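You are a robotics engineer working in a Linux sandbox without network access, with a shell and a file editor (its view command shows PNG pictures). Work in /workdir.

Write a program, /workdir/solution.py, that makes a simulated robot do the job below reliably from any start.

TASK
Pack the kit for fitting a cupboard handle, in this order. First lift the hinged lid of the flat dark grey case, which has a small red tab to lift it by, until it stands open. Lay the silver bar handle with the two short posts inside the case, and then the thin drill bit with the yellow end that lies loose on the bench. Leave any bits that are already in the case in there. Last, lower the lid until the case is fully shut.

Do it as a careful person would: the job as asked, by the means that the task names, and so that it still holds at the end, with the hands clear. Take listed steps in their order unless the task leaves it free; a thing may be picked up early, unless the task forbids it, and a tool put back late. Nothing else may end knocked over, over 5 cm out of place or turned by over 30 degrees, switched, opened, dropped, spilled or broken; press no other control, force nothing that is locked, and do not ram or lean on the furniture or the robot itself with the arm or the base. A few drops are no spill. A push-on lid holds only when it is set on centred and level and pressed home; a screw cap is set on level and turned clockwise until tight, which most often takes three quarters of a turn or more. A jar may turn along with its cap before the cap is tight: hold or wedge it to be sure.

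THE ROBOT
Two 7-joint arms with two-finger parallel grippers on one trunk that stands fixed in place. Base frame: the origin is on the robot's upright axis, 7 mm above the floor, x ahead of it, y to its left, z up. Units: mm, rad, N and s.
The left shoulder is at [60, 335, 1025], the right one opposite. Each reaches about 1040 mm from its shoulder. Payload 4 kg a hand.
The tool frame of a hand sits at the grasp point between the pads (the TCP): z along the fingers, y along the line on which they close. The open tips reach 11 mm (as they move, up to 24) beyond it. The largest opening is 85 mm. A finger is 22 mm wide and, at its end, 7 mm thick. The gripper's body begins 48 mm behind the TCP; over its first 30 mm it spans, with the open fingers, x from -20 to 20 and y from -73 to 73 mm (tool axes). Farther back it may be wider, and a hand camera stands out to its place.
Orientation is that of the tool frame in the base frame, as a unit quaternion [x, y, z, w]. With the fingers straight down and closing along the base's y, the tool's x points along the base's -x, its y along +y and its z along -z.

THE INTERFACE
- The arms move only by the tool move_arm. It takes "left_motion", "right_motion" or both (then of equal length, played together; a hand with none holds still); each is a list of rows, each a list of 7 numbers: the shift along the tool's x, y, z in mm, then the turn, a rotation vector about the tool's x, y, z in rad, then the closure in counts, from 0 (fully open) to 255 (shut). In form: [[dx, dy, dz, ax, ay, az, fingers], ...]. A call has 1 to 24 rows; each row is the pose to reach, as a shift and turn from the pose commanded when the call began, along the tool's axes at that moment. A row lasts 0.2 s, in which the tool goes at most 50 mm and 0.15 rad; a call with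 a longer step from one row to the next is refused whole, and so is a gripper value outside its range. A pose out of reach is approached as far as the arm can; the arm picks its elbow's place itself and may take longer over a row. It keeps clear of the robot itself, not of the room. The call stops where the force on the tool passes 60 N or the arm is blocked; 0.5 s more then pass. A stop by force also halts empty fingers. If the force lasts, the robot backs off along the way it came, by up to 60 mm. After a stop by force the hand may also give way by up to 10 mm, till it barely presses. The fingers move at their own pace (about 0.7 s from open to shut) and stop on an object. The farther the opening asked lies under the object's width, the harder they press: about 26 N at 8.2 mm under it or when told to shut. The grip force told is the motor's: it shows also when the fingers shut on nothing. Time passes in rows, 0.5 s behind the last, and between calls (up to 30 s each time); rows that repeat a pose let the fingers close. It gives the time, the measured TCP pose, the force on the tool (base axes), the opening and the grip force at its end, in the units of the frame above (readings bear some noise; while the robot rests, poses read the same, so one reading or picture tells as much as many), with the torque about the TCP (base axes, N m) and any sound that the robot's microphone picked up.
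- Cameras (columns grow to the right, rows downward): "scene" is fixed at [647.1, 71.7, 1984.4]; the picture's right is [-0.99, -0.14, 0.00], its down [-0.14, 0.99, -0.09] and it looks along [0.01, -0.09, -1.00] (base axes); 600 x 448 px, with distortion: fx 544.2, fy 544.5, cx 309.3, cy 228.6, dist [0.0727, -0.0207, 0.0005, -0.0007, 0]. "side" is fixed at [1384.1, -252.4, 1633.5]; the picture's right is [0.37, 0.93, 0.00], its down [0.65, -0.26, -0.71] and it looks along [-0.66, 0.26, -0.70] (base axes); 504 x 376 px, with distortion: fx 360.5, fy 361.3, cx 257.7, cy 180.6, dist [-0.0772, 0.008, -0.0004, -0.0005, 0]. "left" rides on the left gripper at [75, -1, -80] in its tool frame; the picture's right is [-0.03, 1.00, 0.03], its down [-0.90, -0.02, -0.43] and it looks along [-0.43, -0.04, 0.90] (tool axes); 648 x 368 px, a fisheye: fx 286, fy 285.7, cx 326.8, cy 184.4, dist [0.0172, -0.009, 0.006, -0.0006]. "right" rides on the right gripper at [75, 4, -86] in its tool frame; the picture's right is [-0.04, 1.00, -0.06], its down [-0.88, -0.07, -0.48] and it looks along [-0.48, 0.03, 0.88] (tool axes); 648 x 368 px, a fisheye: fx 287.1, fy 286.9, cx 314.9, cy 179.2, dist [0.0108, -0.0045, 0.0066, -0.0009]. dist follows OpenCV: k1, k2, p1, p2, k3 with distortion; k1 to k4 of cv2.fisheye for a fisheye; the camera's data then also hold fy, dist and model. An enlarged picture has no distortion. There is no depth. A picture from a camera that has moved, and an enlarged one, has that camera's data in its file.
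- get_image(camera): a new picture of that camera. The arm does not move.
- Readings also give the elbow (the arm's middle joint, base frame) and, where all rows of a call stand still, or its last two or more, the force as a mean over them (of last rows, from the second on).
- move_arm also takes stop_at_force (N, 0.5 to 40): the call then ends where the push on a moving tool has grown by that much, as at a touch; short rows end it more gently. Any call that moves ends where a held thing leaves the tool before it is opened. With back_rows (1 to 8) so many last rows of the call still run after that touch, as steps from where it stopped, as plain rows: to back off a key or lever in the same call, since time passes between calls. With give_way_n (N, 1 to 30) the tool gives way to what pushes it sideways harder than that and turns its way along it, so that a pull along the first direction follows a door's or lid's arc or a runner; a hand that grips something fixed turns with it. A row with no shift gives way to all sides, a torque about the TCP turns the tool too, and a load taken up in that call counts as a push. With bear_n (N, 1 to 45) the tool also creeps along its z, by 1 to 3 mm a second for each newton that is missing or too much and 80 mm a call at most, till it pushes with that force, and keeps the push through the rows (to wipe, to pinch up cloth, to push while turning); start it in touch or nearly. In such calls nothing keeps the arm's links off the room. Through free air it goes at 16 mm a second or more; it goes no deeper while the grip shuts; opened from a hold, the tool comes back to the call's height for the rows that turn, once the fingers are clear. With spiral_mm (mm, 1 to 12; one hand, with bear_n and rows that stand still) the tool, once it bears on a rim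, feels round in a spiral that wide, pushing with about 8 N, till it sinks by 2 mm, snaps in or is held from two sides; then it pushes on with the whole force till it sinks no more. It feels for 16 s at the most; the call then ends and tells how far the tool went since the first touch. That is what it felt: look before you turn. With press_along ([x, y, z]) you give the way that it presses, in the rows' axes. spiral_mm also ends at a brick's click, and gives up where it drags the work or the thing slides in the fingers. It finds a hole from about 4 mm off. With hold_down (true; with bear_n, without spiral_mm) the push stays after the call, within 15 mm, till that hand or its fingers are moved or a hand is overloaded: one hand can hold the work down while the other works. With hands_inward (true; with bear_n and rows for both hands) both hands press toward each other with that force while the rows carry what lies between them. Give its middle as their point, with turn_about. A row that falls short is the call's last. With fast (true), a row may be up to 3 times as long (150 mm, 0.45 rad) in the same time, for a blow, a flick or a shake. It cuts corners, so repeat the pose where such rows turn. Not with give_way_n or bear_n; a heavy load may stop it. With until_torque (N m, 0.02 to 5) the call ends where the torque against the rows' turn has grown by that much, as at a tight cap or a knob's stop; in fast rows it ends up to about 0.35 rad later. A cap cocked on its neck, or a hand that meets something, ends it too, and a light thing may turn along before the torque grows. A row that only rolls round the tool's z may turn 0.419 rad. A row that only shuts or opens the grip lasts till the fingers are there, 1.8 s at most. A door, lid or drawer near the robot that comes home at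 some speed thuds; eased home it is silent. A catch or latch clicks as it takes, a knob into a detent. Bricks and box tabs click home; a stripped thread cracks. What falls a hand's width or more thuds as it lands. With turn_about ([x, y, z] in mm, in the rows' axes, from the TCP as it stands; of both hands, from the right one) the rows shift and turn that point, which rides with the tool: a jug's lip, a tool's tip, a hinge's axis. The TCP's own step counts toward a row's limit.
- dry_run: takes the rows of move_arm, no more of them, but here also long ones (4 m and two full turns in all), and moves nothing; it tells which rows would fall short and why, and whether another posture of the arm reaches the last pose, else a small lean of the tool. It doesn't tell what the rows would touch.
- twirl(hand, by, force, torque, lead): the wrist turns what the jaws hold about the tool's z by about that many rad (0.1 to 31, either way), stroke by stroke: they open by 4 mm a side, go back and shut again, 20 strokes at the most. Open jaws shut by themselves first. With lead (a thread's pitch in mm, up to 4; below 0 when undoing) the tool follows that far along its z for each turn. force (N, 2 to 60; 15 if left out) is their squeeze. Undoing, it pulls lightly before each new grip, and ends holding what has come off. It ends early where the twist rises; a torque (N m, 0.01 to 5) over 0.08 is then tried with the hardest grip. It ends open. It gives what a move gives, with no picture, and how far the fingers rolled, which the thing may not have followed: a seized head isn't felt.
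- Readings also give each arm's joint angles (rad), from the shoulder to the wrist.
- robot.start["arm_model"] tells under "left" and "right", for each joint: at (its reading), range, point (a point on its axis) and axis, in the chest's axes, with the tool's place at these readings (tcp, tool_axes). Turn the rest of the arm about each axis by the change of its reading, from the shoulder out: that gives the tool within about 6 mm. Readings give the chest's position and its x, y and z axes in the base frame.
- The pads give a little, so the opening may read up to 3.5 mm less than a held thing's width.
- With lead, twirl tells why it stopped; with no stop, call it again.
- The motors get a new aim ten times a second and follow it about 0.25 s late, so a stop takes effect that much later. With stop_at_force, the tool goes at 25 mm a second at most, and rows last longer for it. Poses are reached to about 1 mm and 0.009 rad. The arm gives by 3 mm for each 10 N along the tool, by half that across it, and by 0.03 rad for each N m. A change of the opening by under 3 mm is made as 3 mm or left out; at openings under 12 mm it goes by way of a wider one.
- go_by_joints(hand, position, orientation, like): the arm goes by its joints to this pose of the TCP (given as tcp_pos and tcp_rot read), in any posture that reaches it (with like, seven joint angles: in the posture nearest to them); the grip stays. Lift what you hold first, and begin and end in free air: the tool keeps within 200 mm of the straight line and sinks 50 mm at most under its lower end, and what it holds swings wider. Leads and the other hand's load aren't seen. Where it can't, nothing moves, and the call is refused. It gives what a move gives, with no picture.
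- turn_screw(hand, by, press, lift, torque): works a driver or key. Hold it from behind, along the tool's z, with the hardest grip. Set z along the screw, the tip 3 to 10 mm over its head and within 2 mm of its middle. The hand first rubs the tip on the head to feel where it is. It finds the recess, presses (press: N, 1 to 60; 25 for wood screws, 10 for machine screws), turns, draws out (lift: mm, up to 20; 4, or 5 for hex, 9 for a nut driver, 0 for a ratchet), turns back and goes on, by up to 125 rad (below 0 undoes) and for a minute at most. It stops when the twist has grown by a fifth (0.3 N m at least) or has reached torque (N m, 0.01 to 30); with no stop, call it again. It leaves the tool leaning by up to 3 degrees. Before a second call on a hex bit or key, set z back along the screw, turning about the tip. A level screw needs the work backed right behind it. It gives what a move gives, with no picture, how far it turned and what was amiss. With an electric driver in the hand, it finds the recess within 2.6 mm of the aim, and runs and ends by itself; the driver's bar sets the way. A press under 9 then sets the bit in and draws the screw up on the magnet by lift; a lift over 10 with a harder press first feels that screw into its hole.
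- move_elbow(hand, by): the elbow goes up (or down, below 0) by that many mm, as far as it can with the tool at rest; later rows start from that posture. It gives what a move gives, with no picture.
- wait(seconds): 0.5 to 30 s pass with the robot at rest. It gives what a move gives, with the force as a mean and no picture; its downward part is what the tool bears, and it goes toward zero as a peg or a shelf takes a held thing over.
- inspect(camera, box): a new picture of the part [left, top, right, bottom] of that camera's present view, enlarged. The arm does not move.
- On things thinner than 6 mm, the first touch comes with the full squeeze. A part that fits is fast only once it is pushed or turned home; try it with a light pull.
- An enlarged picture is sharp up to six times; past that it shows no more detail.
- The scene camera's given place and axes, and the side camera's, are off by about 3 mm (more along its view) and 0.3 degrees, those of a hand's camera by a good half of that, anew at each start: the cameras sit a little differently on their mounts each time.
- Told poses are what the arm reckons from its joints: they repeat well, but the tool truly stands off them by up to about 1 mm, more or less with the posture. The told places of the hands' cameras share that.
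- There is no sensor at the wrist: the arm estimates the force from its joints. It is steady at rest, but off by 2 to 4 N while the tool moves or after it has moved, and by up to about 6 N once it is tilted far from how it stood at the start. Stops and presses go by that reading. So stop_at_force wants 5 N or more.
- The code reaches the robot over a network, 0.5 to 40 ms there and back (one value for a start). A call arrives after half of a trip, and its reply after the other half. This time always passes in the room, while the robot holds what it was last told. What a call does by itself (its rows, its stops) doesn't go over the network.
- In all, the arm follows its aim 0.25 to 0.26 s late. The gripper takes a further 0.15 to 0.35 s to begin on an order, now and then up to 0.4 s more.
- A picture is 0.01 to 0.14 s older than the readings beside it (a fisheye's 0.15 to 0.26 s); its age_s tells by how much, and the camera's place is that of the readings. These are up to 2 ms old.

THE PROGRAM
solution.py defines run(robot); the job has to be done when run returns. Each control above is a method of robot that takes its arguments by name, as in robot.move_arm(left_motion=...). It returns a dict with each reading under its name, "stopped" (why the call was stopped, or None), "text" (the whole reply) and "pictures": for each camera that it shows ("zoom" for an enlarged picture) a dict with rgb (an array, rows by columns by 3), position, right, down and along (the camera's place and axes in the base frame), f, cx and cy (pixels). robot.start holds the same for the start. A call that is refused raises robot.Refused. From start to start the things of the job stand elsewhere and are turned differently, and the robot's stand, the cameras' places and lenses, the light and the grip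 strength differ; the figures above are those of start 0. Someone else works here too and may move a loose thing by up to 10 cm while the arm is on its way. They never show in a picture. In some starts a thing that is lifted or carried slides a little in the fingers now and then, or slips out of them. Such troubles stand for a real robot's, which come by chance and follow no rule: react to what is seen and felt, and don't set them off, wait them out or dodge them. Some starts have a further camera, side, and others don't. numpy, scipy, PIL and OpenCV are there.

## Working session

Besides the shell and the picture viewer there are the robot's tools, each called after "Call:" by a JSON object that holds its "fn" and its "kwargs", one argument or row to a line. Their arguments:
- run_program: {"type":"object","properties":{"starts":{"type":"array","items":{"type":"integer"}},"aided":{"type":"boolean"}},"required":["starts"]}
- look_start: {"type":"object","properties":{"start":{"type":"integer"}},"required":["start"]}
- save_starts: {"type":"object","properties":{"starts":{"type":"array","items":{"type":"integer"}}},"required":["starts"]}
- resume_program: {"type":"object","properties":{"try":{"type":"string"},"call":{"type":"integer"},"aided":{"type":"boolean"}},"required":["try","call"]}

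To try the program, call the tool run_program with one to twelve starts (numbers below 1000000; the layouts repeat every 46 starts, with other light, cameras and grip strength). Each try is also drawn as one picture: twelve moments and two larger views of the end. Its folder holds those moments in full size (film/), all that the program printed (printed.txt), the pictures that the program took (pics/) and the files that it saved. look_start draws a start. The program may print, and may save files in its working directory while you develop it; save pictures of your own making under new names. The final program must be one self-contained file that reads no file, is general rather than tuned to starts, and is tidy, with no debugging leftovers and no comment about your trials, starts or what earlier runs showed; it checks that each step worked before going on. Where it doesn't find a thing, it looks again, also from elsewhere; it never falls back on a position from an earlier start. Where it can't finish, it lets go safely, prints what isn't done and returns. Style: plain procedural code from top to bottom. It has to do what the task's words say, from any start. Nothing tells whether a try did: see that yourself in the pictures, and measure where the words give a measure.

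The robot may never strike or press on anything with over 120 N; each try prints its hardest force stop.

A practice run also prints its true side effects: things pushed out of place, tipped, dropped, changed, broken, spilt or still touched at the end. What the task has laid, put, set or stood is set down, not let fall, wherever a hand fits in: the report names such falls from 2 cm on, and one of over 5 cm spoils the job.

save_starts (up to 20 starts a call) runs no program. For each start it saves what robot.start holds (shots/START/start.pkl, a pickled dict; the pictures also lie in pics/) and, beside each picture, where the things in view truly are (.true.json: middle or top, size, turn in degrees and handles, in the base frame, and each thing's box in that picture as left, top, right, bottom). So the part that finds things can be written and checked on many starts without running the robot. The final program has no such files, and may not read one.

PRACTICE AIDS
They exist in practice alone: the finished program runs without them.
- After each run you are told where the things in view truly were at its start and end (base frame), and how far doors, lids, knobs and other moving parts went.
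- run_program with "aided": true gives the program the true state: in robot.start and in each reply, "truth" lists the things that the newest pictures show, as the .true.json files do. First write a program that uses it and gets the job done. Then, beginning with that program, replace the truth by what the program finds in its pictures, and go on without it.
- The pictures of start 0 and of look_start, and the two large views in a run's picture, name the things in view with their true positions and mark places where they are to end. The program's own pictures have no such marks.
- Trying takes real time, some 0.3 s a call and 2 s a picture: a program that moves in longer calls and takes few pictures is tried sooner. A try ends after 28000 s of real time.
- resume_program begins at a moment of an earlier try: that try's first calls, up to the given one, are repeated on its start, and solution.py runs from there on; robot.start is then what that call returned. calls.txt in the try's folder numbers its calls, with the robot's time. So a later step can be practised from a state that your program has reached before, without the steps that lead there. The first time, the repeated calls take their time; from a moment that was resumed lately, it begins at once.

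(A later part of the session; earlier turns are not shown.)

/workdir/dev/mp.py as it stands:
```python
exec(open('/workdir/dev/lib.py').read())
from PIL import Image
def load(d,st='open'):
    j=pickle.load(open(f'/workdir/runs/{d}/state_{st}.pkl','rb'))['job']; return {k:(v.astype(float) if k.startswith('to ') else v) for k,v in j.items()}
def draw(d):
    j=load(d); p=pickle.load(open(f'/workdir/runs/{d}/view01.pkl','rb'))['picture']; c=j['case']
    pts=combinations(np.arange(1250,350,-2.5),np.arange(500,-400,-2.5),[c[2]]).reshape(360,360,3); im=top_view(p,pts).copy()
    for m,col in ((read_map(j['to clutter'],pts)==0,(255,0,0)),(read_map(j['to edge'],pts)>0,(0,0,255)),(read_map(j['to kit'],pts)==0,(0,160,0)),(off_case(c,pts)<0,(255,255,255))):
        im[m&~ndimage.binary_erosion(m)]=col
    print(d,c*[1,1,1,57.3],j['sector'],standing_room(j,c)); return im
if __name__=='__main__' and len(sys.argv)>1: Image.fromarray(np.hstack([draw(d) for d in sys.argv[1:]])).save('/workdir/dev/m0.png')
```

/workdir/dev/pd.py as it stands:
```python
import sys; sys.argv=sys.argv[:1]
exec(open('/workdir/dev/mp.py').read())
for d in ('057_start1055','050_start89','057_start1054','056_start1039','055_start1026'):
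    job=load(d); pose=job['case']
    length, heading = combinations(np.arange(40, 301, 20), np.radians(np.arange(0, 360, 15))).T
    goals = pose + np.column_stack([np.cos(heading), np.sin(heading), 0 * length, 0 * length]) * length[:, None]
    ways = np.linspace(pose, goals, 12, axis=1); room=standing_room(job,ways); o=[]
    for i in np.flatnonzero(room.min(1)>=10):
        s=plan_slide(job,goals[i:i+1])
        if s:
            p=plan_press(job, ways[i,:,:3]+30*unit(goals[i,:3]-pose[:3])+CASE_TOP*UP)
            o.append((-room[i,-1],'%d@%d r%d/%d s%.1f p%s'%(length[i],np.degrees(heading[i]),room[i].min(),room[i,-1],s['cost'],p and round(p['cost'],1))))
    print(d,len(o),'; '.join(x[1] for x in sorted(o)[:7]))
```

Call:
{"fn": "run_program", "kwargs": {
  "starts": [1059,1060,1061,1062,1063,1065,1066,1067,1068,1069,1071,1074]
}}

```text
start 1059: the program ran to its end; ended at 345 s after 153 calls; force stops 0; side effects: none; picture: runs/059_start1059/film.png
truly, at the start (base frame, mm): bit case lid middle [698.0, 96.0, 885.0], turned to -0.0 degrees (shut 0.0, open 100.0); bar handle middle [558.0, -177.0, 851.0], turned -12.0 degrees; bit case top [696.0, 96.0, 849.0], turned 89.0 degrees; drill bit middle [512.0, -236.0, 853.0], turned -179.0 degrees
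truly, at the end (base frame, mm): bit case lid middle [697.0, 95.0, 885.0], turned to -0.0 degrees (shut 0.0, open 100.0); bar handle middle [730.0, 87.0, 859.0], turned 89.0 degrees; bit case top [695.0, 95.0, 849.0], turned 89.0 degrees; drill bit middle [689.0, 146.0, 862.0], turned -122.0 degrees; sealant cartridge middle [17.0, 559.0, 903.0], turned 2.0 degrees
truly, parts that move: bit case lid turns from 0 (shut) to 100 (open) degrees: -0 at the start, -0 to 99.5 on the way, -0 at the end
The handle and the bit are in the case, and the lid is shut.

start 1060: the program ran to its end; ended at 1258 s after 556 calls; force stops 0; side effects: none; picture: runs/059_start1060/film.png
truly, at the start (base frame, mm): bit case lid middle [770.0, 91.0, 886.0], turned to -0.0 degrees (shut 0.0, open 100.0); bar handle middle [867.0, -223.0, 852.0], turned -168.0 degrees; bit case top [770.0, 92.0, 850.0], turned 21.0 degrees; drill bit middle [596.0, -131.0, 854.0], turned -156.0 degrees
truly, at the end (base frame, mm): bit case lid middle [768.0, 94.0, 886.0], turned to -0.0 degrees (shut 0.0, open 100.0); bar handle middle [646.0, -120.0, 852.0], turned -76.0 degrees; bit case top [768.0, 95.0, 850.0], turned 21.0 degrees; drill bit middle [588.0, -129.0, 854.0], turned -158.0 degrees; screw box middle [78.0, 679.0, 1234.0], turned -8.0 degrees
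truly, parts that move: bit case lid turns from 0 (shut) to 100 (open) degrees: -0 at the start, -0 to 100 on the way, -0 at the end
Not done: the handle isn't in the case; the bit isn't in the case.

start 1061: the program ran to its end; ended at 335 s after 151 calls; force stops 0; side effects: none; picture: runs/059_start1061/film.png
truly, at the start (base frame, mm): bit case lid middle [673.0, 110.0, 895.0], turned to -0.0 degrees (shut 0.0, open 100.0); bar handle middle [803.0, -175.0, 861.0], turned -81.0 degrees; bit case top [674.0, 109.0, 859.0], turned -129.0 degrees; drill bit middle [576.0, -168.0, 863.0], turned -165.0 degrees
truly, at the end (base frame, mm): bit case lid middle [675.0, 113.0, 895.0], turned to -0.0 degrees (shut 0.0, open 100.0); bar handle middle [650.0, 138.0, 869.0], turned -128.0 degrees; bit case top [676.0, 112.0, 859.0], turned -128.0 degrees; drill bit middle [647.0, 70.0, 867.0], turned 53.0 degrees; sealant cartridge middle [42.0, 552.0, 913.0], turned -2.0 degrees
truly, parts that move: bit case lid turns from 0 (shut) to 100 (open) degrees: -0 at the start, -0 to 99.3 on the way, -0 at the end
The handle and the bit are in the case, and the lid is shut.

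start 1062: the program ran to its end; ended at 304 s after 142 calls; force stops 0; side effects: none; picture: runs/059_start1062/film.png
truly, at the start (base frame, mm): bit case lid middle [747.0, 216.0, 882.0], turned to -0.0 degrees (shut 0.0, open 100.0); bar handle middle [744.0, -12.0, 848.0], turned 174.0 degrees; bit case top [747.0, 218.0, 846.0], turned 3.0 degrees; drill bit middle [569.0, -30.0, 850.0], turned 78.0 degrees
truly, at the end (base frame, mm): bit case lid middle [745.0, 216.0, 882.0], turned to -0.0 degrees (shut 0.0, open 100.0); bar handle middle [737.0, 181.0, 856.0], turned 4.0 degrees; bit case top [745.0, 218.0, 846.0], turned 4.0 degrees; drill bit middle [796.0, 214.0, 854.0], turned 169.0 degrees
truly, parts that move: bit case lid turns from 0 (shut) to 100 (open) degrees: -0 at the start, -0 to 100 on the way, -0 at the end
The handle and the bit are in the case, and the lid is shut.

start 1063: the program ran to its end; ended at 319 s after 142 calls; force stops 0; side effects: none; picture: runs/059_start1063/film.png
truly, at the start (base frame, mm): bit case lid middle [806.0, 60.0, 881.0], turned to -0.0 degrees (shut 0.0, open 100.0); bar handle middle [767.0, -213.0, 848.0], turned -137.0 degrees; bit case top [808.0, 60.0, 846.0], turned -89.0 degrees; drill bit middle [562.0, -188.0, 850.0], turned -121.0 degrees
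truly, at the end (base frame, mm): bit case lid middle [807.0, 65.0, 881.0], turned to -0.0 degrees (shut 0.0, open 100.0); bar handle middle [770.0, 69.0, 856.0], turned -88.0 degrees; bit case top [808.0, 65.0, 846.0], turned -88.0 degrees; drill bit middle [814.0, 14.0, 854.0], turned 92.0 degrees
truly, parts that move: bit case lid turns from 0 (shut) to 100 (open) degrees: -0 at the start, -0 to 100 on the way, -0 at the end
The handle and the bit are in the case, and the lid is shut.

start 1065: the program ran to its end; ended at 317 s after 141 calls; force stops 0; side effects: none; picture: runs/059_start1065/film.png
truly, at the start (base frame, mm): bit case lid middle [577.0, 354.0, 891.0], turned to -0.0 degrees (shut 0.0, open 100.0); bar handle middle [709.0, -214.0, 857.0], turned 4.0 degrees; bit case top [578.0, 353.0, 855.0], turned -154.0 degrees; drill bit middle [515.0, 71.0, 859.0], turned 118.0 degrees; bit case middle [578.0, 353.0, 869.0], turned -154.0 degrees
truly, at the end (base frame, mm): bit case lid middle [577.0, 354.0, 891.0], turned to -0.0 degrees (shut 0.0, open 100.0); bar handle middle [566.0, 389.0, 865.0], turned -153.0 degrees; bit case top [577.0, 353.0, 855.0], turned -154.0 degrees; drill bit middle [534.0, 328.0, 863.0], turned 27.0 degrees; screw box middle [24.0, 659.0, 1239.0], turned 5.0 degrees; bit case middle [577.0, 353.0, 869.0], turned -154.0 degrees; drill bit middle [560.0, 363.0, 862.0], turned -153.0 degrees; drill bit middle [591.0, 302.0, 863.0], turned -154.0 degrees; drill bit middle [594.0, 342.0, 863.0], turned -154.0 degrees; sealant cartridge middle [60.0, 624.0, 909.0], turned 19.0 degrees
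truly, parts that move: bit case lid turns from 0 (shut) to 100 (open) degrees: -0 at the start, -0 to 99.9 on the way, -0 at the end
The handle and the bit are in the case, and the lid is shut.

start 1066: the program ran to its end; ended at 537 s after 292 calls; force stops 0; side effects: none; picture: runs/059_start1066/film.png
truly, at the start (base frame, mm): bit case lid middle [658.0, 216.0, 885.0], turned to -0.0 degrees (shut 0.0, open 100.0); bar handle middle [666.0, 13.0, 852.0], turned 4.0 degrees; bit case top [657.0, 215.0, 849.0], turned 133.0 degrees; drill bit middle [559.0, -80.0, 853.0], turned 177.0 degrees
truly, at the end (base frame, mm): bit case lid middle [657.0, 216.0, 885.0], turned to -0.0 degrees (shut 0.0, open 100.0); bar handle middle [685.0, 240.0, 856.0], turned 133.0 degrees; bit case top [656.0, 215.0, 849.0], turned 133.0 degrees; drill bit middle [617.0, 251.0, 857.0], turned -47.0 degrees
truly, parts that move: bit case lid turns from 0 (shut) to 100 (open) degrees: -0 at the start, -0 to 100 on the way, -0 at the end
The handle and the bit are in the case, and the lid is shut.

start 1067: the program ran to its end; ended at 349 s after 153 calls; force stops 0; side effects: none; picture: runs/059_start1067/film.png
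truly, at the start (base frame, mm): bit case lid middle [589.0, 168.0, 897.0], turned to -0.0 degrees (shut 0.0, open 100.0); bar handle middle [847.0, -148.0, 863.0], turned -99.0 degrees; bit case top [588.0, 167.0, 861.0], turned 114.0 degrees; drill bit middle [555.0, -81.0, 865.0], turned -16.0 degrees; bit case middle [588.0, 167.0, 875.0], turned 114.0 degrees
truly, at the end (base frame, mm): bit case lid middle [589.0, 169.0, 897.0], turned to -0.0 degrees (shut 0.0, open 100.0); bar handle middle [628.0, 176.0, 867.0], turned 113.0 degrees; bit case top [588.0, 168.0, 861.0], turned 113.0 degrees; drill bit middle [557.0, 214.0, 873.0], turned -96.0 degrees; drill bit middle [535.0, 157.0, 869.0], turned 114.0 degrees; screw box middle [-34.0, 606.0, 1245.0], turned 1.0 degrees; bit case middle [588.0, 168.0, 875.0], turned 113.0 degrees
truly, parts that move: bit case lid turns from 0 (shut) to 100 (open) degrees: -0 at the start, -0 to 99.9 on the way, -0 at the end
The handle and the bit are in the case, and the lid is shut.

start 1068: the program ran to its end; ended at 317 s after 140 calls; force stops 0; side effects: none; picture: runs/059_start1068/film.png
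truly, at the start (base frame, mm): bit case lid middle [716.0, 255.0, 887.0], turned to -0.0 degrees (shut 0.0, open 100.0); bar handle middle [697.0, -77.0, 853.0], turned -141.0 degrees; bit case top [718.0, 255.0, 851.0], turned -106.0 degrees; drill bit middle [561.0, -93.0, 855.0], turned -143.0 degrees
truly, at the end (base frame, mm): bit case lid middle [717.0, 254.0, 887.0], turned to -0.0 degrees (shut 0.0, open 100.0); bar handle middle [686.0, 276.0, 857.0], turned -106.0 degrees; bit case top [719.0, 254.0, 851.0], turned -105.0 degrees; drill bit middle [706.0, 201.0, 859.0], turned 75.0 degrees
truly, parts that move: bit case lid turns from 0 (shut) to 100 (open) degrees: -0 at the start, -0 to 100 on the way, -0 at the end
The handle and the bit are in the case, and the lid is shut.

start 1069: the program ran to its end; ended at 333 s after 149 calls; force stops 0; side effects: none; picture: runs/059_start1069/film.png
truly, at the start (base frame, mm): bit case lid middle [900.0, 217.0, 890.0], turned to -0.0 degrees (shut 0.0, open 100.0); bar handle middle [877.0, -73.0, 856.0], turned -46.0 degrees; bit case top [901.0, 217.0, 854.0], turned -87.0 degrees; drill bit middle [722.0, -110.0, 858.0], turned -99.0 degrees
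truly, at the end (base frame, mm): bit case lid middle [899.0, 217.0, 890.0], turned to -0.0 degrees (shut 0.0, open 100.0); bar handle middle [864.0, 221.0, 860.0], turned -88.0 degrees; bit case top [900.0, 217.0, 854.0], turned -88.0 degrees; drill bit middle [905.0, 166.0, 862.0], turned 92.0 degrees; screw box middle [11.0, 647.0, 1237.0], turned 1.0 degrees
truly, parts that move: bit case lid turns from 0 (shut) to 100 (open) degrees: -0 at the start, -0 to 100 on the way, -0 at the end
The handle and the bit are in the case, and the lid is shut.

start 1071: the program ran to its end; ended at 324 s after 140 calls; force stops 0; side effects: none; picture: runs/059_start1071/film.png
truly, at the start (base frame, mm): bit case lid middle [856.0, -9.0, 892.0], turned to -0.0 degrees (shut 0.0, open 100.0); bar handle middle [653.0, -238.0, 858.0], turned 163.0 degrees; bit case top [857.0, -9.0, 856.0], turned -98.0 degrees; drill bit middle [559.0, -64.0, 860.0], turned -72.0 degrees
truly, at the end (base frame, mm): bit case lid middle [857.0, -5.0, 892.0], turned to -0.0 degrees (shut 0.0, open 100.0); bar handle middle [823.0, 4.0, 866.0], turned -97.0 degrees; bit case top [858.0, -5.0, 856.0], turned -97.0 degrees; drill bit middle [859.0, -56.0, 864.0], turned 83.0 degrees; screw box middle [12.0, 595.0, 1239.0], turned -3.0 degrees
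truly, parts that move: bit case lid turns from 0 (shut) to 100 (open) degrees: -0 at the start, -0 to 100 on the way, -0 at the end
The handle and the bit are in the case, and the lid is shut.

start 1074: the program ran to its end; ended at 335 s after 143 calls; force stops 0; side effects: none; picture: runs/059_start1074/film.png
truly, at the start (base frame, mm): bit case lid middle [770.0, 127.0, 895.0], turned to -0.0 degrees (shut 0.0, open 100.0); bar handle middle [499.0, -175.0, 861.0], turned -42.0 degrees; bit case top [770.0, 128.0, 859.0], turned -23.0 degrees; drill bit middle [505.0, -33.0, 863.0], turned -12.0 degrees
truly, at the end (base frame, mm): bit case lid middle [765.0, 133.0, 895.0], turned to -0.0 degrees (shut 0.0, open 100.0); bar handle middle [744.0, 105.0, 869.0], turned -23.0 degrees; bit case top [765.0, 135.0, 859.0], turned -23.0 degrees; drill bit middle [813.0, 117.0, 867.0], turned 157.0 degrees; screw box middle [13.0, 635.0, 1242.0], turned -2.0 degrees
truly, parts that move: bit case lid turns from 0 (shut) to 100 (open) degrees: -0 at the start, -0 to 100 on the way, -0 at the end
The handle and the bit are in the case, and the lid is shut.
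```

View /workdir/runs/059_start1060/film.png

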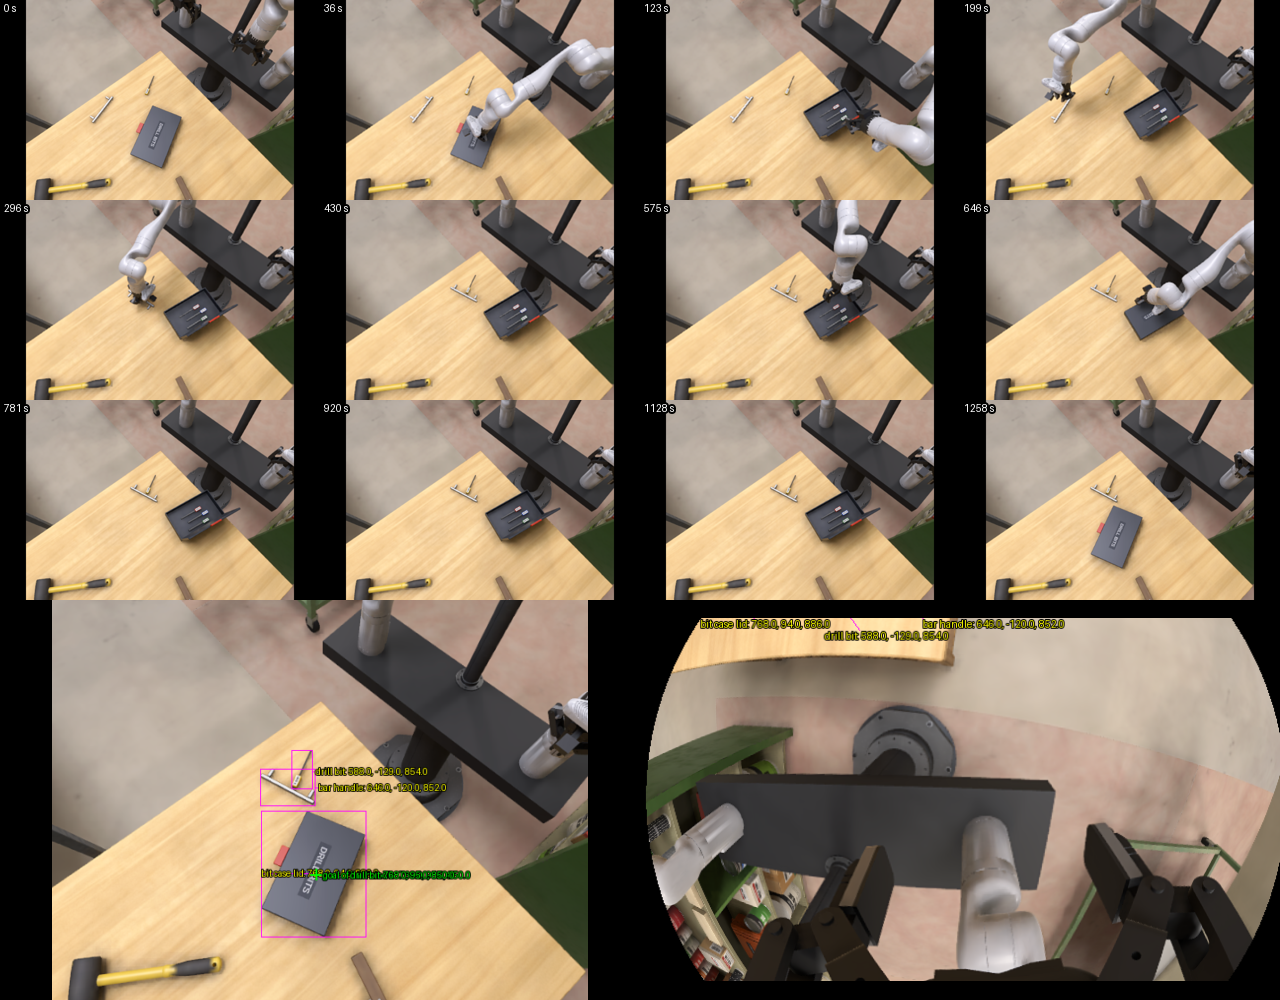

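```bash
cd /workdir; awk '{printf "%s:%s ", $1, substr($4,1,4)}' runs/059_start1060/calls.txt | sed -E 's/([0-9]+):move /m/g' | cut -c1-3500; echo; ls runs/059_start1060/pics | grep png | tr '\n' ' ' | sed 's/.png//g' | cut -c1-2500; ls dev
```

```text
1:go_b 2:go_b 3:get_ 4:get_ 5:get_ 6:get_ 7:insp 8:get_ 9:insp 10:go_b mmmm15:go_b m17:get_ mmmmmmmm26:go_b m28:get_ mmmmm34:go_b 35:go_b mmmmmmmmmmmmmm50:go_b mmmmmm57:get_ 58:go_b 59:go_b m61:get_ 62:go_b 63:go_b 64:insp 65:go_b m67:get_ mmmmmmmm76:go_b 77:insp 78:go_b 79:get_ 80:go_b 81:get_ 82:insp 83:go_b 84:get_ mmmmmmmm93:go_b 94:insp 95:go_b 96:get_ 97:go_b 98:get_ 99:insp 100:go_b 101:get_ mmmmmmmmm111:go_b 112:insp 113:go_b mmmmmm120:go_b 121:insp 122:go_b 123:get_ 124:go_b 125:get_ 126:insp 127:go_b 128:get_ mmmmmmmm137:go_b 138:insp 139:go_b mmmmmm146:go_b 147:insp 148:go_b 149:get_ 150:go_b 151:get_ 152:insp 153:go_b 154:get_ mmmmmm161:go_b 162:insp 163:go_b 164:get_ 165:go_b 166:get_ 167:insp 168:go_b 169:get_ mmmmmm176:go_b 177:insp 178:go_b 179:get_ 180:go_b 181:get_ 182:insp 183:go_b 184:get_ mmmmmm191:go_b 192:insp 193:go_b 194:get_ 195:go_b 196:get_ 197:insp 198:go_b 199:get_ mmmmmm206:go_b 207:insp 208:go_b 209:get_ 210:go_b 211:get_ 212:insp 213:go_b 214:get_ mmmmmm221:go_b 222:insp 223:go_b 224:get_ 225:go_b 226:get_ 227:insp 228:go_b 229:get_ mmmmmm236:go_b 237:insp 238:go_b 239:get_ 240:go_b 241:get_ 242:insp 243:go_b 244:get_ mmmmmm251:go_b 252:insp 253:go_b 254:get_ 255:go_b 256:get_ 257:insp 258:go_b 259:get_ mmmmmm266:go_b 267:insp 268:go_b 269:get_ 270:go_b 271:get_ 272:insp 273:go_b m275:get_ 276:go_b mmmmmmmmm286:go_b mmmmmmmm295:go_b m297:get_ mmmmm303:go_b mmmmmmmmmmmmmm318:go_b mmmmmm325:get_ 326:go_b 327:go_b m329:get_ 330:go_b 331:go_b 332:insp 333:go_b m335:get_ mmmmmm342:go_b 343:insp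 344:go_b 345:get_ 346:go_b 347:get_ 348:insp 349:go_b 350:get_ mmmmmm357:go_b 358:insp 359:go_b 360:get_ 361:go_b 362:get_ 363:insp 364:go_b 365:get_ mmmmmm372:go_b 373:insp 374:go_b 375:get_ 376:go_b 377:get_ 378:insp 379:go_b 380:get_ mmmmmm387:go_b 388:insp 389:go_b 390:get_ 391:go_b 392:get_ 393:insp 394:go_b 395:get_ mmmmmm402:go_b 403:insp 404:go_b 405:get_ 406:go_b 407:get_ 408:insp 409:go_b 410:get_ mmmmmm417:go_b 418:insp 419:go_b 420:get_ 421:go_b 422:get_ 423:insp 424:go_b 425:get_ mmmmmm432:go_b 433:insp 434:go_b 435:get_ 436:go_b 437:get_ 438:insp 439:go_b 440:get_ mmmmmm447:go_b 448:insp 449:go_b 450:get_ 451:go_b 452:get_ 453:insp 454:go_b 455:get_ mmmmmm462:go_b 463:insp 464:go_b 465:get_ 466:go_b 467:get_ 468:insp 469:go_b 470:get_ mmmmmm477:go_b 478:insp 479:go_b 480:get_ 481:go_b 482:get_ 483:insp 484:go_b 485:get_ mmmmmm492:go_b 493:insp 494:go_b 495:get_ 496:go_b 497:get_ 498:insp 499:go_b 500:get_ mmmmmm507:go_b 508:insp 509:go_b 510:get_ 511:go_b 512:get_ 513:insp 514:go_b m516:get_ 517:go_b mmmmmmmmm527:go_b mmmmmmmmm537:get_ 538:go_b 539:get_ mmmmmmmmm549:get_ 550:go_b 551:go_b mmmm556:go_b 

000_left 000_right 000_scene 000_side 005_scene 006_scene 007_side 008_scene 009_zoom 010_scene 011_zoom 022_left 036_left 073_left 078_left 082_zoom 085_right 097_zoom 100_right 102_scene 103_zoom 105_right 117_zoom 120_right 122_scene 123_zoom 125_right 138_zoom 149_zoom 151_right 153_scene 154_zoom 156_right 167_zoom 177_zoom 180_right 182_scene 183_zoom 185_right 194_zoom 196_right 198_scene 199_zoom 201_right 210_zoom 212_right 214_scene 215_zoom 217_right 226_zoom 228_right 230_scene 231_zoom 233_right 242_zoom 244_right 246_scene 247_zoom 249_right 258_zoom 260_right 262_scene 263_zoom 265_right 273_zoom 276_right 278_scene 279_zoom 281_right 289_zoom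 292_right 294_scene 295_zoom 297_right 305_zoom 308_right 310_scene 311_zoom 314_left 337_left 367_left 371_left 374_zoom 377_right 386_zoom 388_right 390_scene 391_zoom 393_right 401_zoom 403_right 405_scene 406_zoom 408_right 416_zoom 418_right 420_scene 421_zoom 423_right 431_zoom 433_right 435_scene 436_zoom 438_right 446_zoom 448_right 450_scene 451_zoom 453_right 461_zoom 463_right 465_scene 466_zoom 468_right 476_zoom 478_right 480_scene 481_zoom 483_right 491_zoom 493_right 495_scene 496_zoom 498_right 506_zoom 508_right 510_scene 511_zoom 513_right 521_zoom 523_right 525_scene 526_zoom 528_right 536_zoom 538_right 540_scene 541_zoom 543_right 551_zoom 553_right 555_scene 556_zoom 559_left 580_left 582_left 593_left 
aid.py
base.py
build.sh
cf.sh
ct.py
d_things_old.py
e1.py
e2.py
e3.py
e4.py
e5.py
e6.py
e7.py
e8.py
e9.py
ed.py
final.py
hv.py
lag.py
lag2.py
le.sh
lg.sh
lib.py
ll.sh
m0.png
m1.png
mk.sh
mont.py
mp.py
new.pkl
new41.pkl
pd.py
peek.py
pj.py
pw.py
rs.py
s2.sh
sl.py
sm.py
sp.py
stop.py
summ.py
sy.py
t.py
t2.py
t_new.txt
t_old.txt
tail.py
tb.pkl
tb.py
tc.py
tm.pkl
tm.py
tm2.py
tm3.py
tso.py
tv.py
v0.py
v1.py
vw.py
ways.py
x1.py
x2.py
x3.py
x4.py
x5.py
x6.py
x7.py
xx.py
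```

```bash
cd /workdir; cat dev/mont.py | head -30; cat dev/tail.py | head -80; cat dev/build.sh; grep -n "def grip_point" -r src; grep -n "def pick_options" -r src
```

```text
import sys,cv2,numpy as np
def mont(files,out,cols,w=600,h=448,labels=None):
    ims=[]
    for i,f in enumerate(files):
        im=cv2.imread(f) if isinstance(f,str) else f
        s=min(w/im.shape[1],h/im.shape[0]); im=cv2.resize(im,None,fx=s,fy=s,interpolation=cv2.INTER_AREA if s<1 else cv2.INTER_CUBIC)
        c=np.zeros((h,w,3),np.uint8); c[:min(h,im.shape[0]),:min(w,im.shape[1])]=im[:h,:w]
        if labels: cv2.putText(c,str(labels[i]),(5,22),0,0.7,(0,0,255),2)
        ims.append(c)
    while len(ims)%cols: ims.append(np.zeros((h,w,3),np.uint8))
    cv2.imwrite(out,np.vstack([np.hstack(ims[i:i+cols]) for i in range(0,len(ims),cols)]))

# ---- development instrumentation
import pickle as _pk, time as _time
np.set_printoptions(precision=1, suppress=True, linewidth=220)
_D = {"n": 0, "truth": {}, "step": "", "calls": 0}
def log(*a):
    if a and a[0] == '=== STEP': _D["step"] = a[1]
    with open('log.txt', 'a') as f: print(*a, file=f)
def _tcase():
    T = _D["truth"]; C = T.get('bit case'); L = T.get('bit case lid')
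    if not C or not L: return None
    c = np.array(C['top']) if 'top' in C else np.array(C['centre']) - [0, 0, 14]; f = c - np.array(L['pivot']); y0 = np.arctan2(f[1], f[0]); y = np.radians(C['yaw'] + 90)
    if abs(wrap(y - y0)) > 1.5: y = wrap(y + np.pi)
    return np.array([c[0], c[1], c[2] - 4, y])
def _tthing(name, things=None):
    things = things or _D["all"]
    if name == 'handle':
        t = [t for t in things if t['name'] == 'bar handle']
        if not t: return None
        t = t[0]; p = np.array([*t['centre'][:2], t['foot_top_z'][0], np.radians(t['yaw'])]); p[:3] = to_base(p, [0, -(t['size'][1] - t['size'][2]) / 2, 0]); return p
    t = [t for t in things if t['name'] == 'drill bit']
    if not t: return None
    c = _tcase()
    t = [t for t in t if all(np.linalg.norm(to_own(c, np.array(t['centre']))[:2] - o) > 6 for o in _D.get('old', []))]
    if not t: return None
    if _D['step'] == 'open': _D['old'] = _D.get('old', []) + [to_own(c, np.array(u['centre']))[:2] for u in t if off_case(c, np.array(u['centre'])) < 0]
    t = max(t, key=lambda t: off_case(c, np.array(t['centre']))); p = np.array([*t['centre'][:2], t['foot_top_z'][0], np.radians(t['yaw'])]); p[:3] = to_base(p, [-43, 0, 0]); return p
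def _take(reply):
    if reply.get('truth') and reply.get('pictures'):
        _D["all"] = reply['truth']; _D["truth"].update({t['name']: t for t in reply['truth']})
_call = call
def call(job, control, **a):
    if not _D["calls"]: _D["t0"] = _time.time()
    _D["calls"] += 1
    hs = [a['hand']] if 'hand' in a else [h for h in HANDS if h + '_motion' in a]
    try: r = _call(job, control, **a)
    except job["robot"].Refused as e:
        log('  REFUSED', control, hs, e); raise
    _take(r)
    notes = [l for l in r['text'].split('\n') if l and not l.startswith(('left_', 'right_', 'chest', 'time', 'left joints', 'right joints'))]
    if r.get('pictures'):
        _D["n"] += 1
        for c, p in r['pictures'].items():
            _pk.dump({'picture': p, 'truth': r.get('truth'), 'step': _D["step"], 'camera': c, 'case': job.get('case'), 'kit': dict(job['kit']), 'lid': job['lid'], 'opening': dict(job['opening'])}, open('view%02d.pkl' % _D["n"], 'wb'))
        T = _D["truth"]; dg = lambda p: None if p is None else (p * [1, 1, 1, 57.3])
        log('  PIC', _D["n"], a['camera'], 'T case', dg(_tcase()), 'lid', T.get('bit case lid', {}).get('now'), 'H', dg(_tthing('handle')), T.get('bar handle', {}).get('foot_top_z'), 'B', dg(_tthing('bit')))
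        if 'to clutter' in job and _D["step"] != 'survey' and not _D.get('maps'):
            _D['maps'] = 1; _pk.dump({k: (job[k].astype(np.float16) if k.startswith('to') else job[k]) for k in ('to clutter', 'to edge', 'sector', 'rest')}, open('maps.pkl', 'wb'))
    for h in hs:
        extra = {k: v for k, v in a.items() if k in ('stop_at_force', 'bear_n')}
        q = posture_now(job, h)
        if control == 'go_by_joints': extra = {'dq': round(float(abs(reading(job, h, 'joint angles') - a['like']).max()), 2)}
        log('  %d %s %s n%d t%.0f' % (_D["calls"], control[:4], h[0], len(a.get(h + '_motion', [])), r['time_s']), reading(job, h, 'tcp_pos'), 'F', reading(job, h, 'force'), 'w', r[h + '_opening'], r[h + '_finger_force'], 'q', q, extra or '', notes or '')
    return r
def _wrapf(name):
    f = globals()[name]
    def g(job, *a, **k):
        t = _time.time(); r = f(job, *a, **k)
        if name.startswith('plan'):
            log(name, [x for x in a if isinstance(x, str)], r and {k: (round(float(v), 2) if np.ndim(v) == 0 and not isinstance(v, str) else v if isinstance(v, str) else (v[-1] * [1, 1, 1, 57.3] if k == 'way' else v * [1, 1, 1, 57.3] if k in ('goal', 'spot') else np.round(np.reshape(v, (-1, 4, 4))[0, :3, 2], 2).tolist())) for k, v in r.items()}, '%.1fs' % (_time.time() - t))
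        else: log(name, [x for x in a if isinstance(x, str)], '->', r if not isinstance(r, dict) else '', 'case', job['case'] * [1, 1, 1, 57.3] if job.get('case') is not None else None, 'real %.0f' % (_time.time() - _D.get('t0', t)))
        return r
    globals()[name] = g
for _n in ('plan_work_place', 'plan_transfer', 'plan_draw', 'check_case', 'feel_height', 'take_shut_tab', 'take_standing_tab', 'carry', 'press_lid', 'slide_case', 'release_catch', 'survey', 'draw_along', 'put_case_back', 'look_into_case', 'look_for_case'): _wrapf(_n)
def _step(name, label):
    f = globals()[name]
    def g(job, *a):
        if label != 'raise': log('=== STEP', label or a[0])
        _pk.dump({'calls': _D['calls'], 'old': _D.get('old'), 'job': {k: (v.astype(np.float16) if k.startswith('to ') else list(v) if k == 'fixed cameras' else v) for k, v in job.items() if k not in ('robot', 'reading')}}, open('state_%s.pkl' % (label or a[0]), 'wb'))
        if _D.get('stop') == (label or a[0]): raise StopIteration
        return f(job, *a)
    globals()[name] = g
for _n, _l in (('survey', 'survey'), ('feel_height', 'feel'), ('open_lid', 'open'), ('pack', ''), ('raise_lid', 'raise'), ('lower_lid', 'shut'), ('put_case_back', 'back')): _step(_n, _l)
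_run = run
def _init(robot):
    _D.clear(); _D.update({"n": 0, "truth": {}, "step": "", "calls": 0, "all": []}); _take(robot.start)
def run(robot):
    _init(robot); _run(robot)
#!/bin/bash
cd /workdir; cat src/[a-y]_*.py "$@" > solution.py; python3 -c "import ast;ast.parse(open('solution.py').read())"; wc -l solution.py
src/d_things.py:29:def grip_point(case, name, pose):
src/f_plan.py:128:def pick_options(job, hand, name):
```

```bash
cd /workdir; python3 - <<'E'
from PIL import Image, ImageDraw
names="085_right 097_zoom 105_right 117_zoom 125_right 138_zoom 149_zoom 156_right 167_zoom 177_zoom 185_right 201_right".split()
W,H=430,300
im=Image.new('RGB',(W*3,H*4))
for i,n in enumerate(names):
    p=Image.open(f'runs/059_start1060/pics/{n}.png').convert('RGB'); p.thumbnail((W,H))
    ImageDraw.Draw(p).text((3,3),n,fill=(255,0,0))
    im.paste(p,((i%3)*W,(i//3)*H))
im.save('dev/m0.png')
E
```

```text
(no output)
```

View /workdir/dev/m0.png

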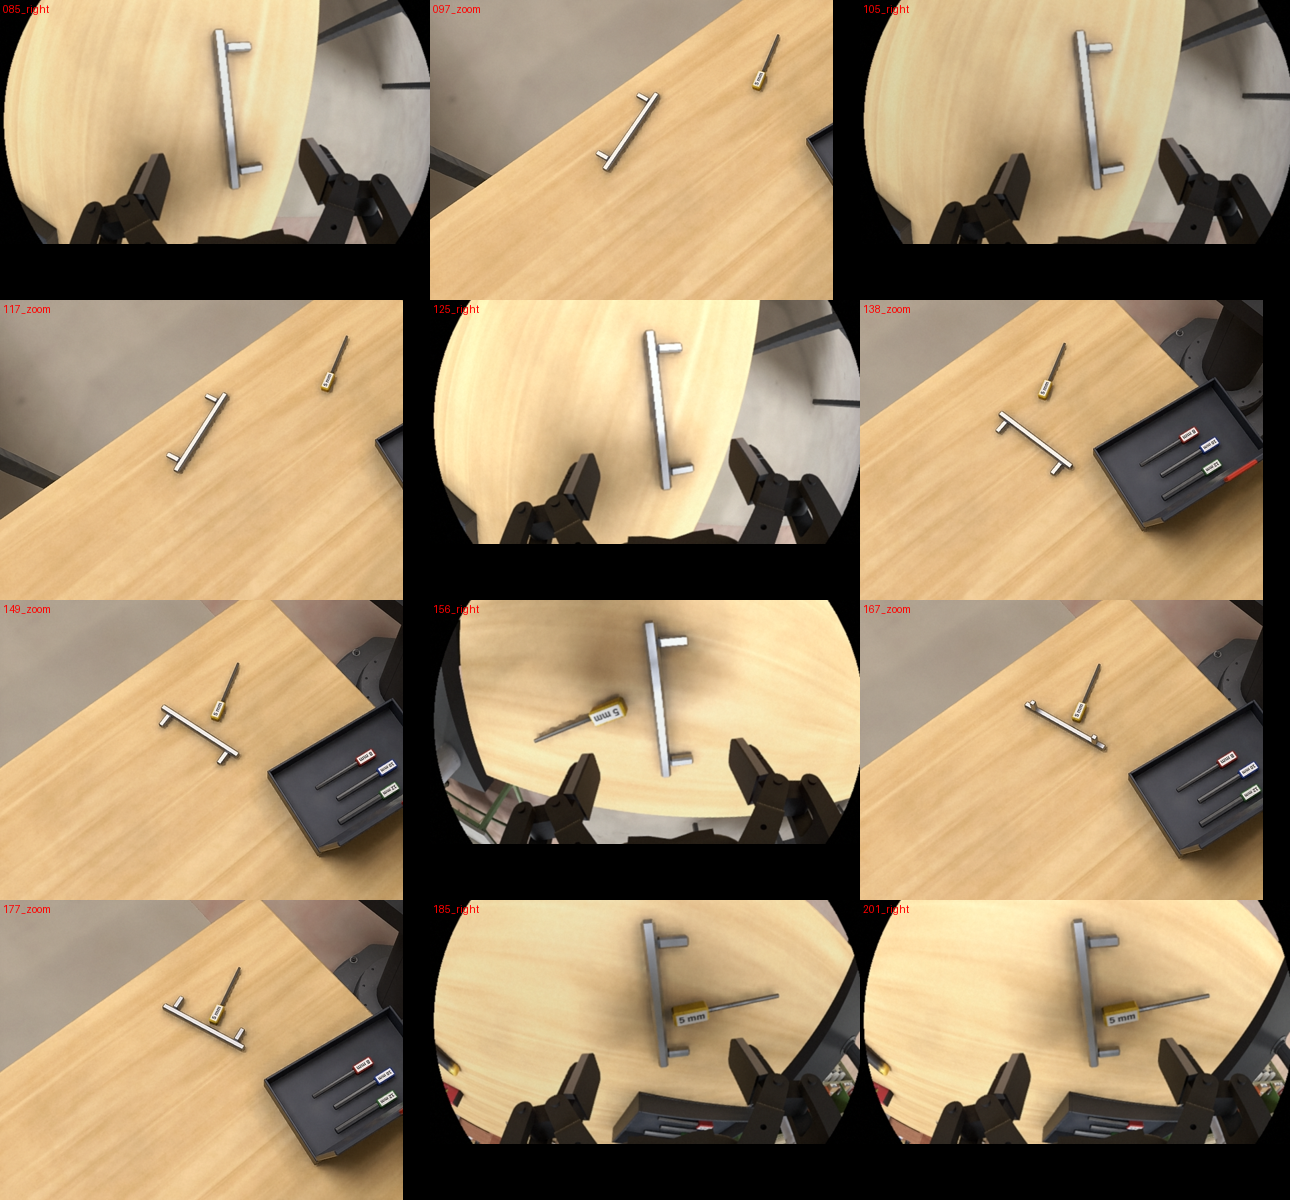

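```bash
cd /workdir; cp -r src /tmp/src_v059; cp solution.py /tmp/solution_v059.py; awk '{printf "%s:%s ", $1, substr($4,1,4)}' runs/059_start1066/calls.txt | sed -E 's/([0-9]+):move /m/g' | cut -c1-2500; echo; ls -t dev/*.py | head -14; echo; cat dev/rs.py; echo ------; cat dev/x7.py; echo -----; cat dev/mk.sh; cat dev/ed.py
```

```text
1:go_b 2:go_b 3:get_ 4:get_ 5:get_ 6:get_ 7:insp 8:get_ 9:insp 10:go_b mmmm15:go_b m17:get_ mmmmmmmmm27:go_b 28:go_b m30:get_ mmmmm36:go_b mmmmmmmmmmmmmmmmmmmmmmmmmmmmmmmmmmmmmmmmm78:go_b mm81:go_b m83:get_ mmmmm89:go_b mmmmmmmmmmmmmmmmmmmmmmmmmmmmmmmmmmmmmmm129:go_b mm132:go_b m134:get_ mmmmmmmm143:go_b m145:get_ mmmmm151:go_b mmmmmmmmmmmmm165:go_b mmmmmm172:get_ 173:go_b 174:go_b 175:go_b m177:get_ 178:go_b 179:go_b 180:insp 181:go_b 182:get_ mmmmmmmmm192:go_b 193:insp 194:go_b m196:get_ 197:go_b 198:get_ 199:insp 200:go_b 201:get_ mmmmmmm209:go_b 210:insp 211:go_b 212:get_ 213:go_b 214:get_ 215:insp 216:go_b 217:go_b 218:get_ mmmmmmmmmm229:go_b 230:get_ 231:go_b 232:go_b 233:insp 234:go_b 235:get_ mmmmmmmmmm246:go_b 247:get_ 248:go_b 249:go_b 250:go_b m252:get_ 253:go_b mmmmmmmmm263:go_b mmmmmmmmm273:get_ 274:go_b 275:get_ mmmmmmmmmm286:get_ 287:go_b mmmm292:go_b 

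dev/sy.py
dev/pd.py
dev/mp.py
dev/hv.py
dev/final.py
dev/xx.py
dev/x7.py
dev/sm.py
dev/t.py
dev/pj.py
dev/x3.py
dev/tail.py
dev/rs.py
dev/tc.py

# rs.py run state tail : builds a solution that resumes from a saved state
import sys,pickle,zlib,base64,os
d=open('/workdir/runs/%s/state_%s.pkl'%(sys.argv[1],sys.argv[2]),'rb').read()
open('/tmp/state.py','w').write('''
import zlib, base64
def _resume(robot):
    _init(robot); s = _pk.loads(zlib.decompress(base64.b64decode(%r))); _D['old'] = s['old'] or []; _D['step'] = %r; _D['maps'] = 1
    job = {k: (v.astype(float) if k.startswith('to ') else v) for k, v in s['job'].items()}; job['robot'] = robot; job.setdefault('latched', not job['lid']); job['reading'] = dict(robot.start); job.setdefault('fallen', set())
    call(job, 'wait', seconds=0.5)
    job['fixed cameras'] = {c: robot.get_image(camera=c)['pictures'][c] for c in job['fixed cameras']}
    return job
'''%(base64.b64encode(zlib.compress(d)),sys.argv[2]))
os.system('/workdir/dev/build.sh dev/tail.py /tmp/state.py dev/'+sys.argv[3]); print('call',pickle.loads(d)['calls'])
------
def _show(job, cam="scene"):
    photo(job, cam)
    for t in _D["all"]:
        if t['name'] in ('bit case', 'drill bit', 'bit case lid'):
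            log('   T', t['name'], {k: t[k] for k in ('centre', 'top', 'pivot', 'foot_top_z', 'now', 'yaw') if k in t}, to_own(job['case'], np.array(t['centre'])) if 'centre' in t else '')
def run(robot):
    global nudge
    job = _resume(robot); job['case'] = np.array([416.5, 645.1, 851.1, np.radians(-62.8)]); job['opening'] = {'left': 0, 'right': 0}
    _show(job)
    if GO:
        nudge(job, {'right': apply(spin(2, job['case'][3]), [0, 5, 0])})

        _n = nudge
        def nudge(job, shifts, count=1):
            if count > 1: _show(job)
            return _n(job, shifts, count)
        release_catch(job, 'left'); _show(job)
-----
#!/bin/bash
# mk.sh run state tail "python lines"
cd /workdir/dev; (cat $3; echo -e "$4") > xx.py; python3 rs.py $1 $2 xx.py
def sub(f,a,b,n=1):
    f='/workdir/'+f; s=open(f).read(); assert a in s,(f,a); open(f,'w').write(s.replace(a,b) if n==0 else s.replace(a,b,n))
def cut(f,a,b,new):
    f='/workdir/'+f; s=open(f).read(); i=s.index(a); j=s.index(b,i+1) if b else len(s); open(f,'w').write(s[:i]+new+s[j:])
```

View /workdir/runs/059_start1066/film.png

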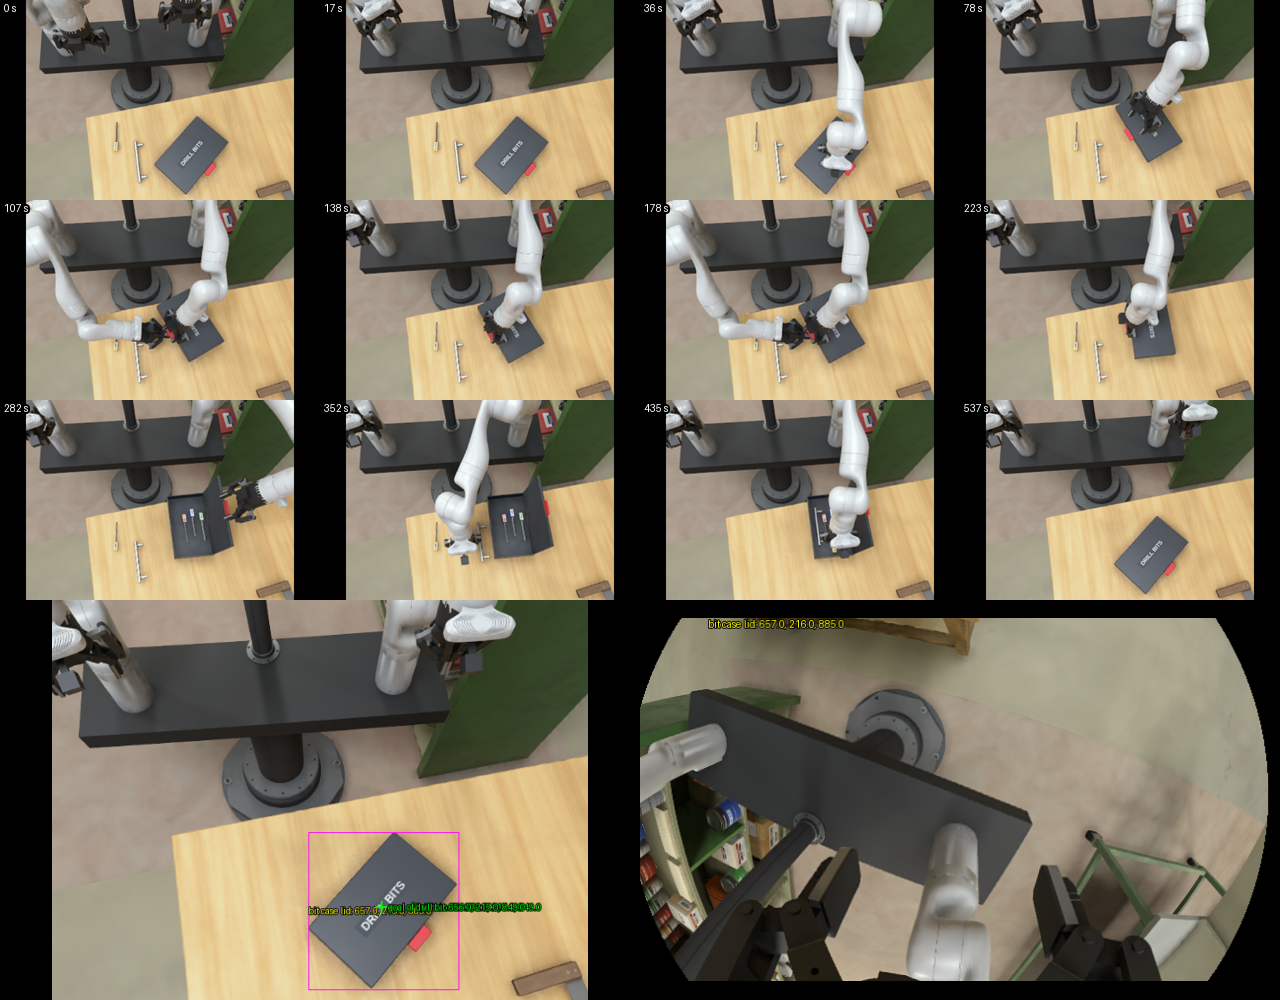

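```bash
cd /workdir; grep -n "kit_distance\|grip_point\|\"to kit\"" src/*.py dev/sy.py dev/pd.py dev/t.py dev/tm*.py | cut -c1-190; cat dev/sy.py; cat dev/x3.py
```

```text
src/d_things.py:29:def grip_point(case, name, pose):
src/d_things.py:43:def kit_distance(job, but=None):
src/d_things.py:130:    taken = (np.minimum(job["to clutter"], kit_distance(job, but=name)) <= CELL) & (name in job["kit"])
src/f_plan.py:36:    kit = np.hypot(read_map(job["to kit"], balls), np.maximum(height - 16, 0))
src/f_plan.py:135:    grasps = tool_pose(rotation, grip_point(job["case"], name, pose) + tips - tip_reach(0) * rotation[..., 2])
src/f_plan.py:167:    to_things = read_map(np.minimum(job["to clutter"], job["to kit"]), to_base(cases[..., None, :], spots))
src/f_plan.py:380:                       read_map(kit_distance(job, but=name), points), off_case(job["case"], points) - 20], 0).min(-1)
src/h_job.py:20:    job["to kit"] = kit_distance(job)
src/h_job.py:144:    job["to clutter"] = ndimage.distance_transform_edt(~top | bare | (job["to kit"] < 30)) * CELL
src/h_job.py:502:        log('see fallen %.2f %.2f' % (whole_match, body_match), pose * [1, 1, 1, 57.3], camera_error, grip_point(case, name, pose + camera_error))
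src/h_job.py:506:        raised = grip_point(case, name, pose)[2]
dev/sy.py:24:                if min(read_map(job['to clutter'],f).min(),read_map(job['to edge'],f).min(),read_map(kit_distance(job,but=k),f).min(),off_case(job['case'],f).min()-20)>25: job['
# sy.py first step count mode : plan-only simulation on real (mode 0) or perturbed (mode 1) layouts
import sys,os; A=[int(a) for a in sys.argv[1:]]; sys.argv=sys.argv[:1]; os.environ['OMP_NUM_THREADS']=os.environ['OPENBLAS_NUM_THREADS']='1'
exec(open('/workdir/dev/mp.py').read())
DS={int(d.split('start')[1])%46:d.split('/')[-1] for d in sorted(glob.glob('/workdir/runs/05[4-7]_*'))}
def make(n,mode):
    job=load(DS[n%46]); r=np.random.default_rng(n)
    if mode==2:
        T=np.r_[r.normal(0,5,2),0,0]
        for k in ('to clutter','to edge'): job[k]=(read_map(job[k],to_own(T,map_points(0)))-r.uniform(0,10)).clip(0)
        dz=r.uniform(-10,10); job['case']+=[*r.normal(0,3,2),dz,r.normal(0,.01)]
        for k in KIT: job['kit'][k]+=[*r.normal(0,4,2),dz,r.normal(0,.02)]
        job['sector']={h:v-r.uniform(0,.05) for h,v in job['sector'].items()}; note_places(job)
    if mode==1:
        c=job['case']; T=np.r_[r.uniform(-30,30),r.uniform(-50,50),r.uniform(-10,10),r.uniform(-.06,.06)]
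        for k in ('to clutter','to edge'): job[k]=read_map(job[k],to_own(T,map_points(0)))
        mv=lambda p:np.r_[to_base(T,p[:3]),p[3]+T[3]]
        job['case']=mv(c); job['kit']={k:mv(p) for k,p in job['kit'].items()}; note_places(job)
        for _ in range(20):
            c=job['case']+[0,0,0,r.uniform(-.5,.5)]
            if standing_room(job,c)>30: job['case']=c; break
        for k in KIT:
            for _ in range(20):
                p=job['kit'][k]+[*r.uniform(-30,30,2),0,r.uniform(-3,3)]; f=to_base(p,footprint(k))
                if min(read_map(job['to clutter'],f).min(),read_map(job['to edge'],f).min(),read_map(kit_distance(job,but=k),f).min(),off_case(job['case'],f).min()-20)>25: job['kit'][k]=p; break
        note_places(job)
    return job
def sim(job):
    o=[]; home=job['case'].copy(); stops=[]
    for _ in range(6):
        p=plan_work_place(job)
        if p:
            stops.append(job['case'].copy()); o.append('w%.1f'%p['cost'])
            if 'way' in p: job['case']=p['way'][-1].copy(); o.append('r%d/%d'%(standing_room(job,p['way']).min(),standing_room(job,job['case']))); note_places(job)
            if plan_lid(job,job['case']): break
            continue
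        p=plan_draw(job,'case')
        if not p: return o+['FAIL nodraw']
        o.append('D%.1f'%p['cost']); job['case']=p['goal']+np.random.normal(0,1,4)*[6,6,0,.06]; note_places(job)
    else: return o+['FAIL work']
    job['lid']=LID_OPEN
    if not plan_view(job,job['case'][:3],170,job['case'][3]+np.pi/2): o.append('FAIL view')
    for k in KIT:
        for _ in range(4):
            p=plan_transfer(job,k)
            if p: o.append('%s%.1f'%(k[0],p['cost'])); break
            p=plan_draw(job,k)
            if not p: o.append('FAIL '+k); break
            o.append('d'); job['kit'][k]=p['goal']; note_places(job)
        else: o.append('FAIL loop '+k)
        del job['kit'][k]; note_places(job)
    job['lid']=0.
    for s in stops[::-1]:
        if pose_distance(job['case'],s)>1 and not plan_way(job,job['case'],s): o.append('FAIL back')
        job['case']=s
    return o
CONT=load(DS[1],'handle')['contents']
if A:
    for n in range(A[0],A[0]+A[1]*A[2],A[1]):
        job=make(n,A[3]); job['contents']=CONT; t=time.time(); print(n,*sim(job),'%.0fs'%(time.time()-t),flush=True)
# emulated slips where the carries pass these distances from the case
_move = move
def move(job, hand, tools, step=25.0, **o):
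    if len(tools) == 24 and not o and _D.get('slip') and job['opening'][hand] == 0 and job['lid'] and off_case(job['case'], tools[-1, :3, 3]) < 0:
        want = _D['slip'].pop(0)
        tips = tools[:, :3, 3] + 24 * tools[:, :3, 2]
        fine = np.linspace(0, 23, 231); off = np.interp(fine, np.arange(24), off_case(job['case'], tips))
        t = fine[np.argmax(off < want)]; k = int(t)
        _move(job, hand, [*tools[:k + 1], shifted(tools[k], (t - k) * (tools[k + 1] - tools[k])[:3, 3])], step)
        grip(job, hand, 30); _move(job, hand, [shifted(tool_now(job, hand), 15 * UP)]); grip(job, hand, 0); log('NOTE emulated', want)
        return False
    return _move(job, hand, tools, step, **o)
def run(robot):
    job = _resume(robot); _D['slip'] = WANT
    ok = pack(job, NAME)
    print(ok, ok or shut_lid(job) and open_lid(job) and pack(job, NAME))
```

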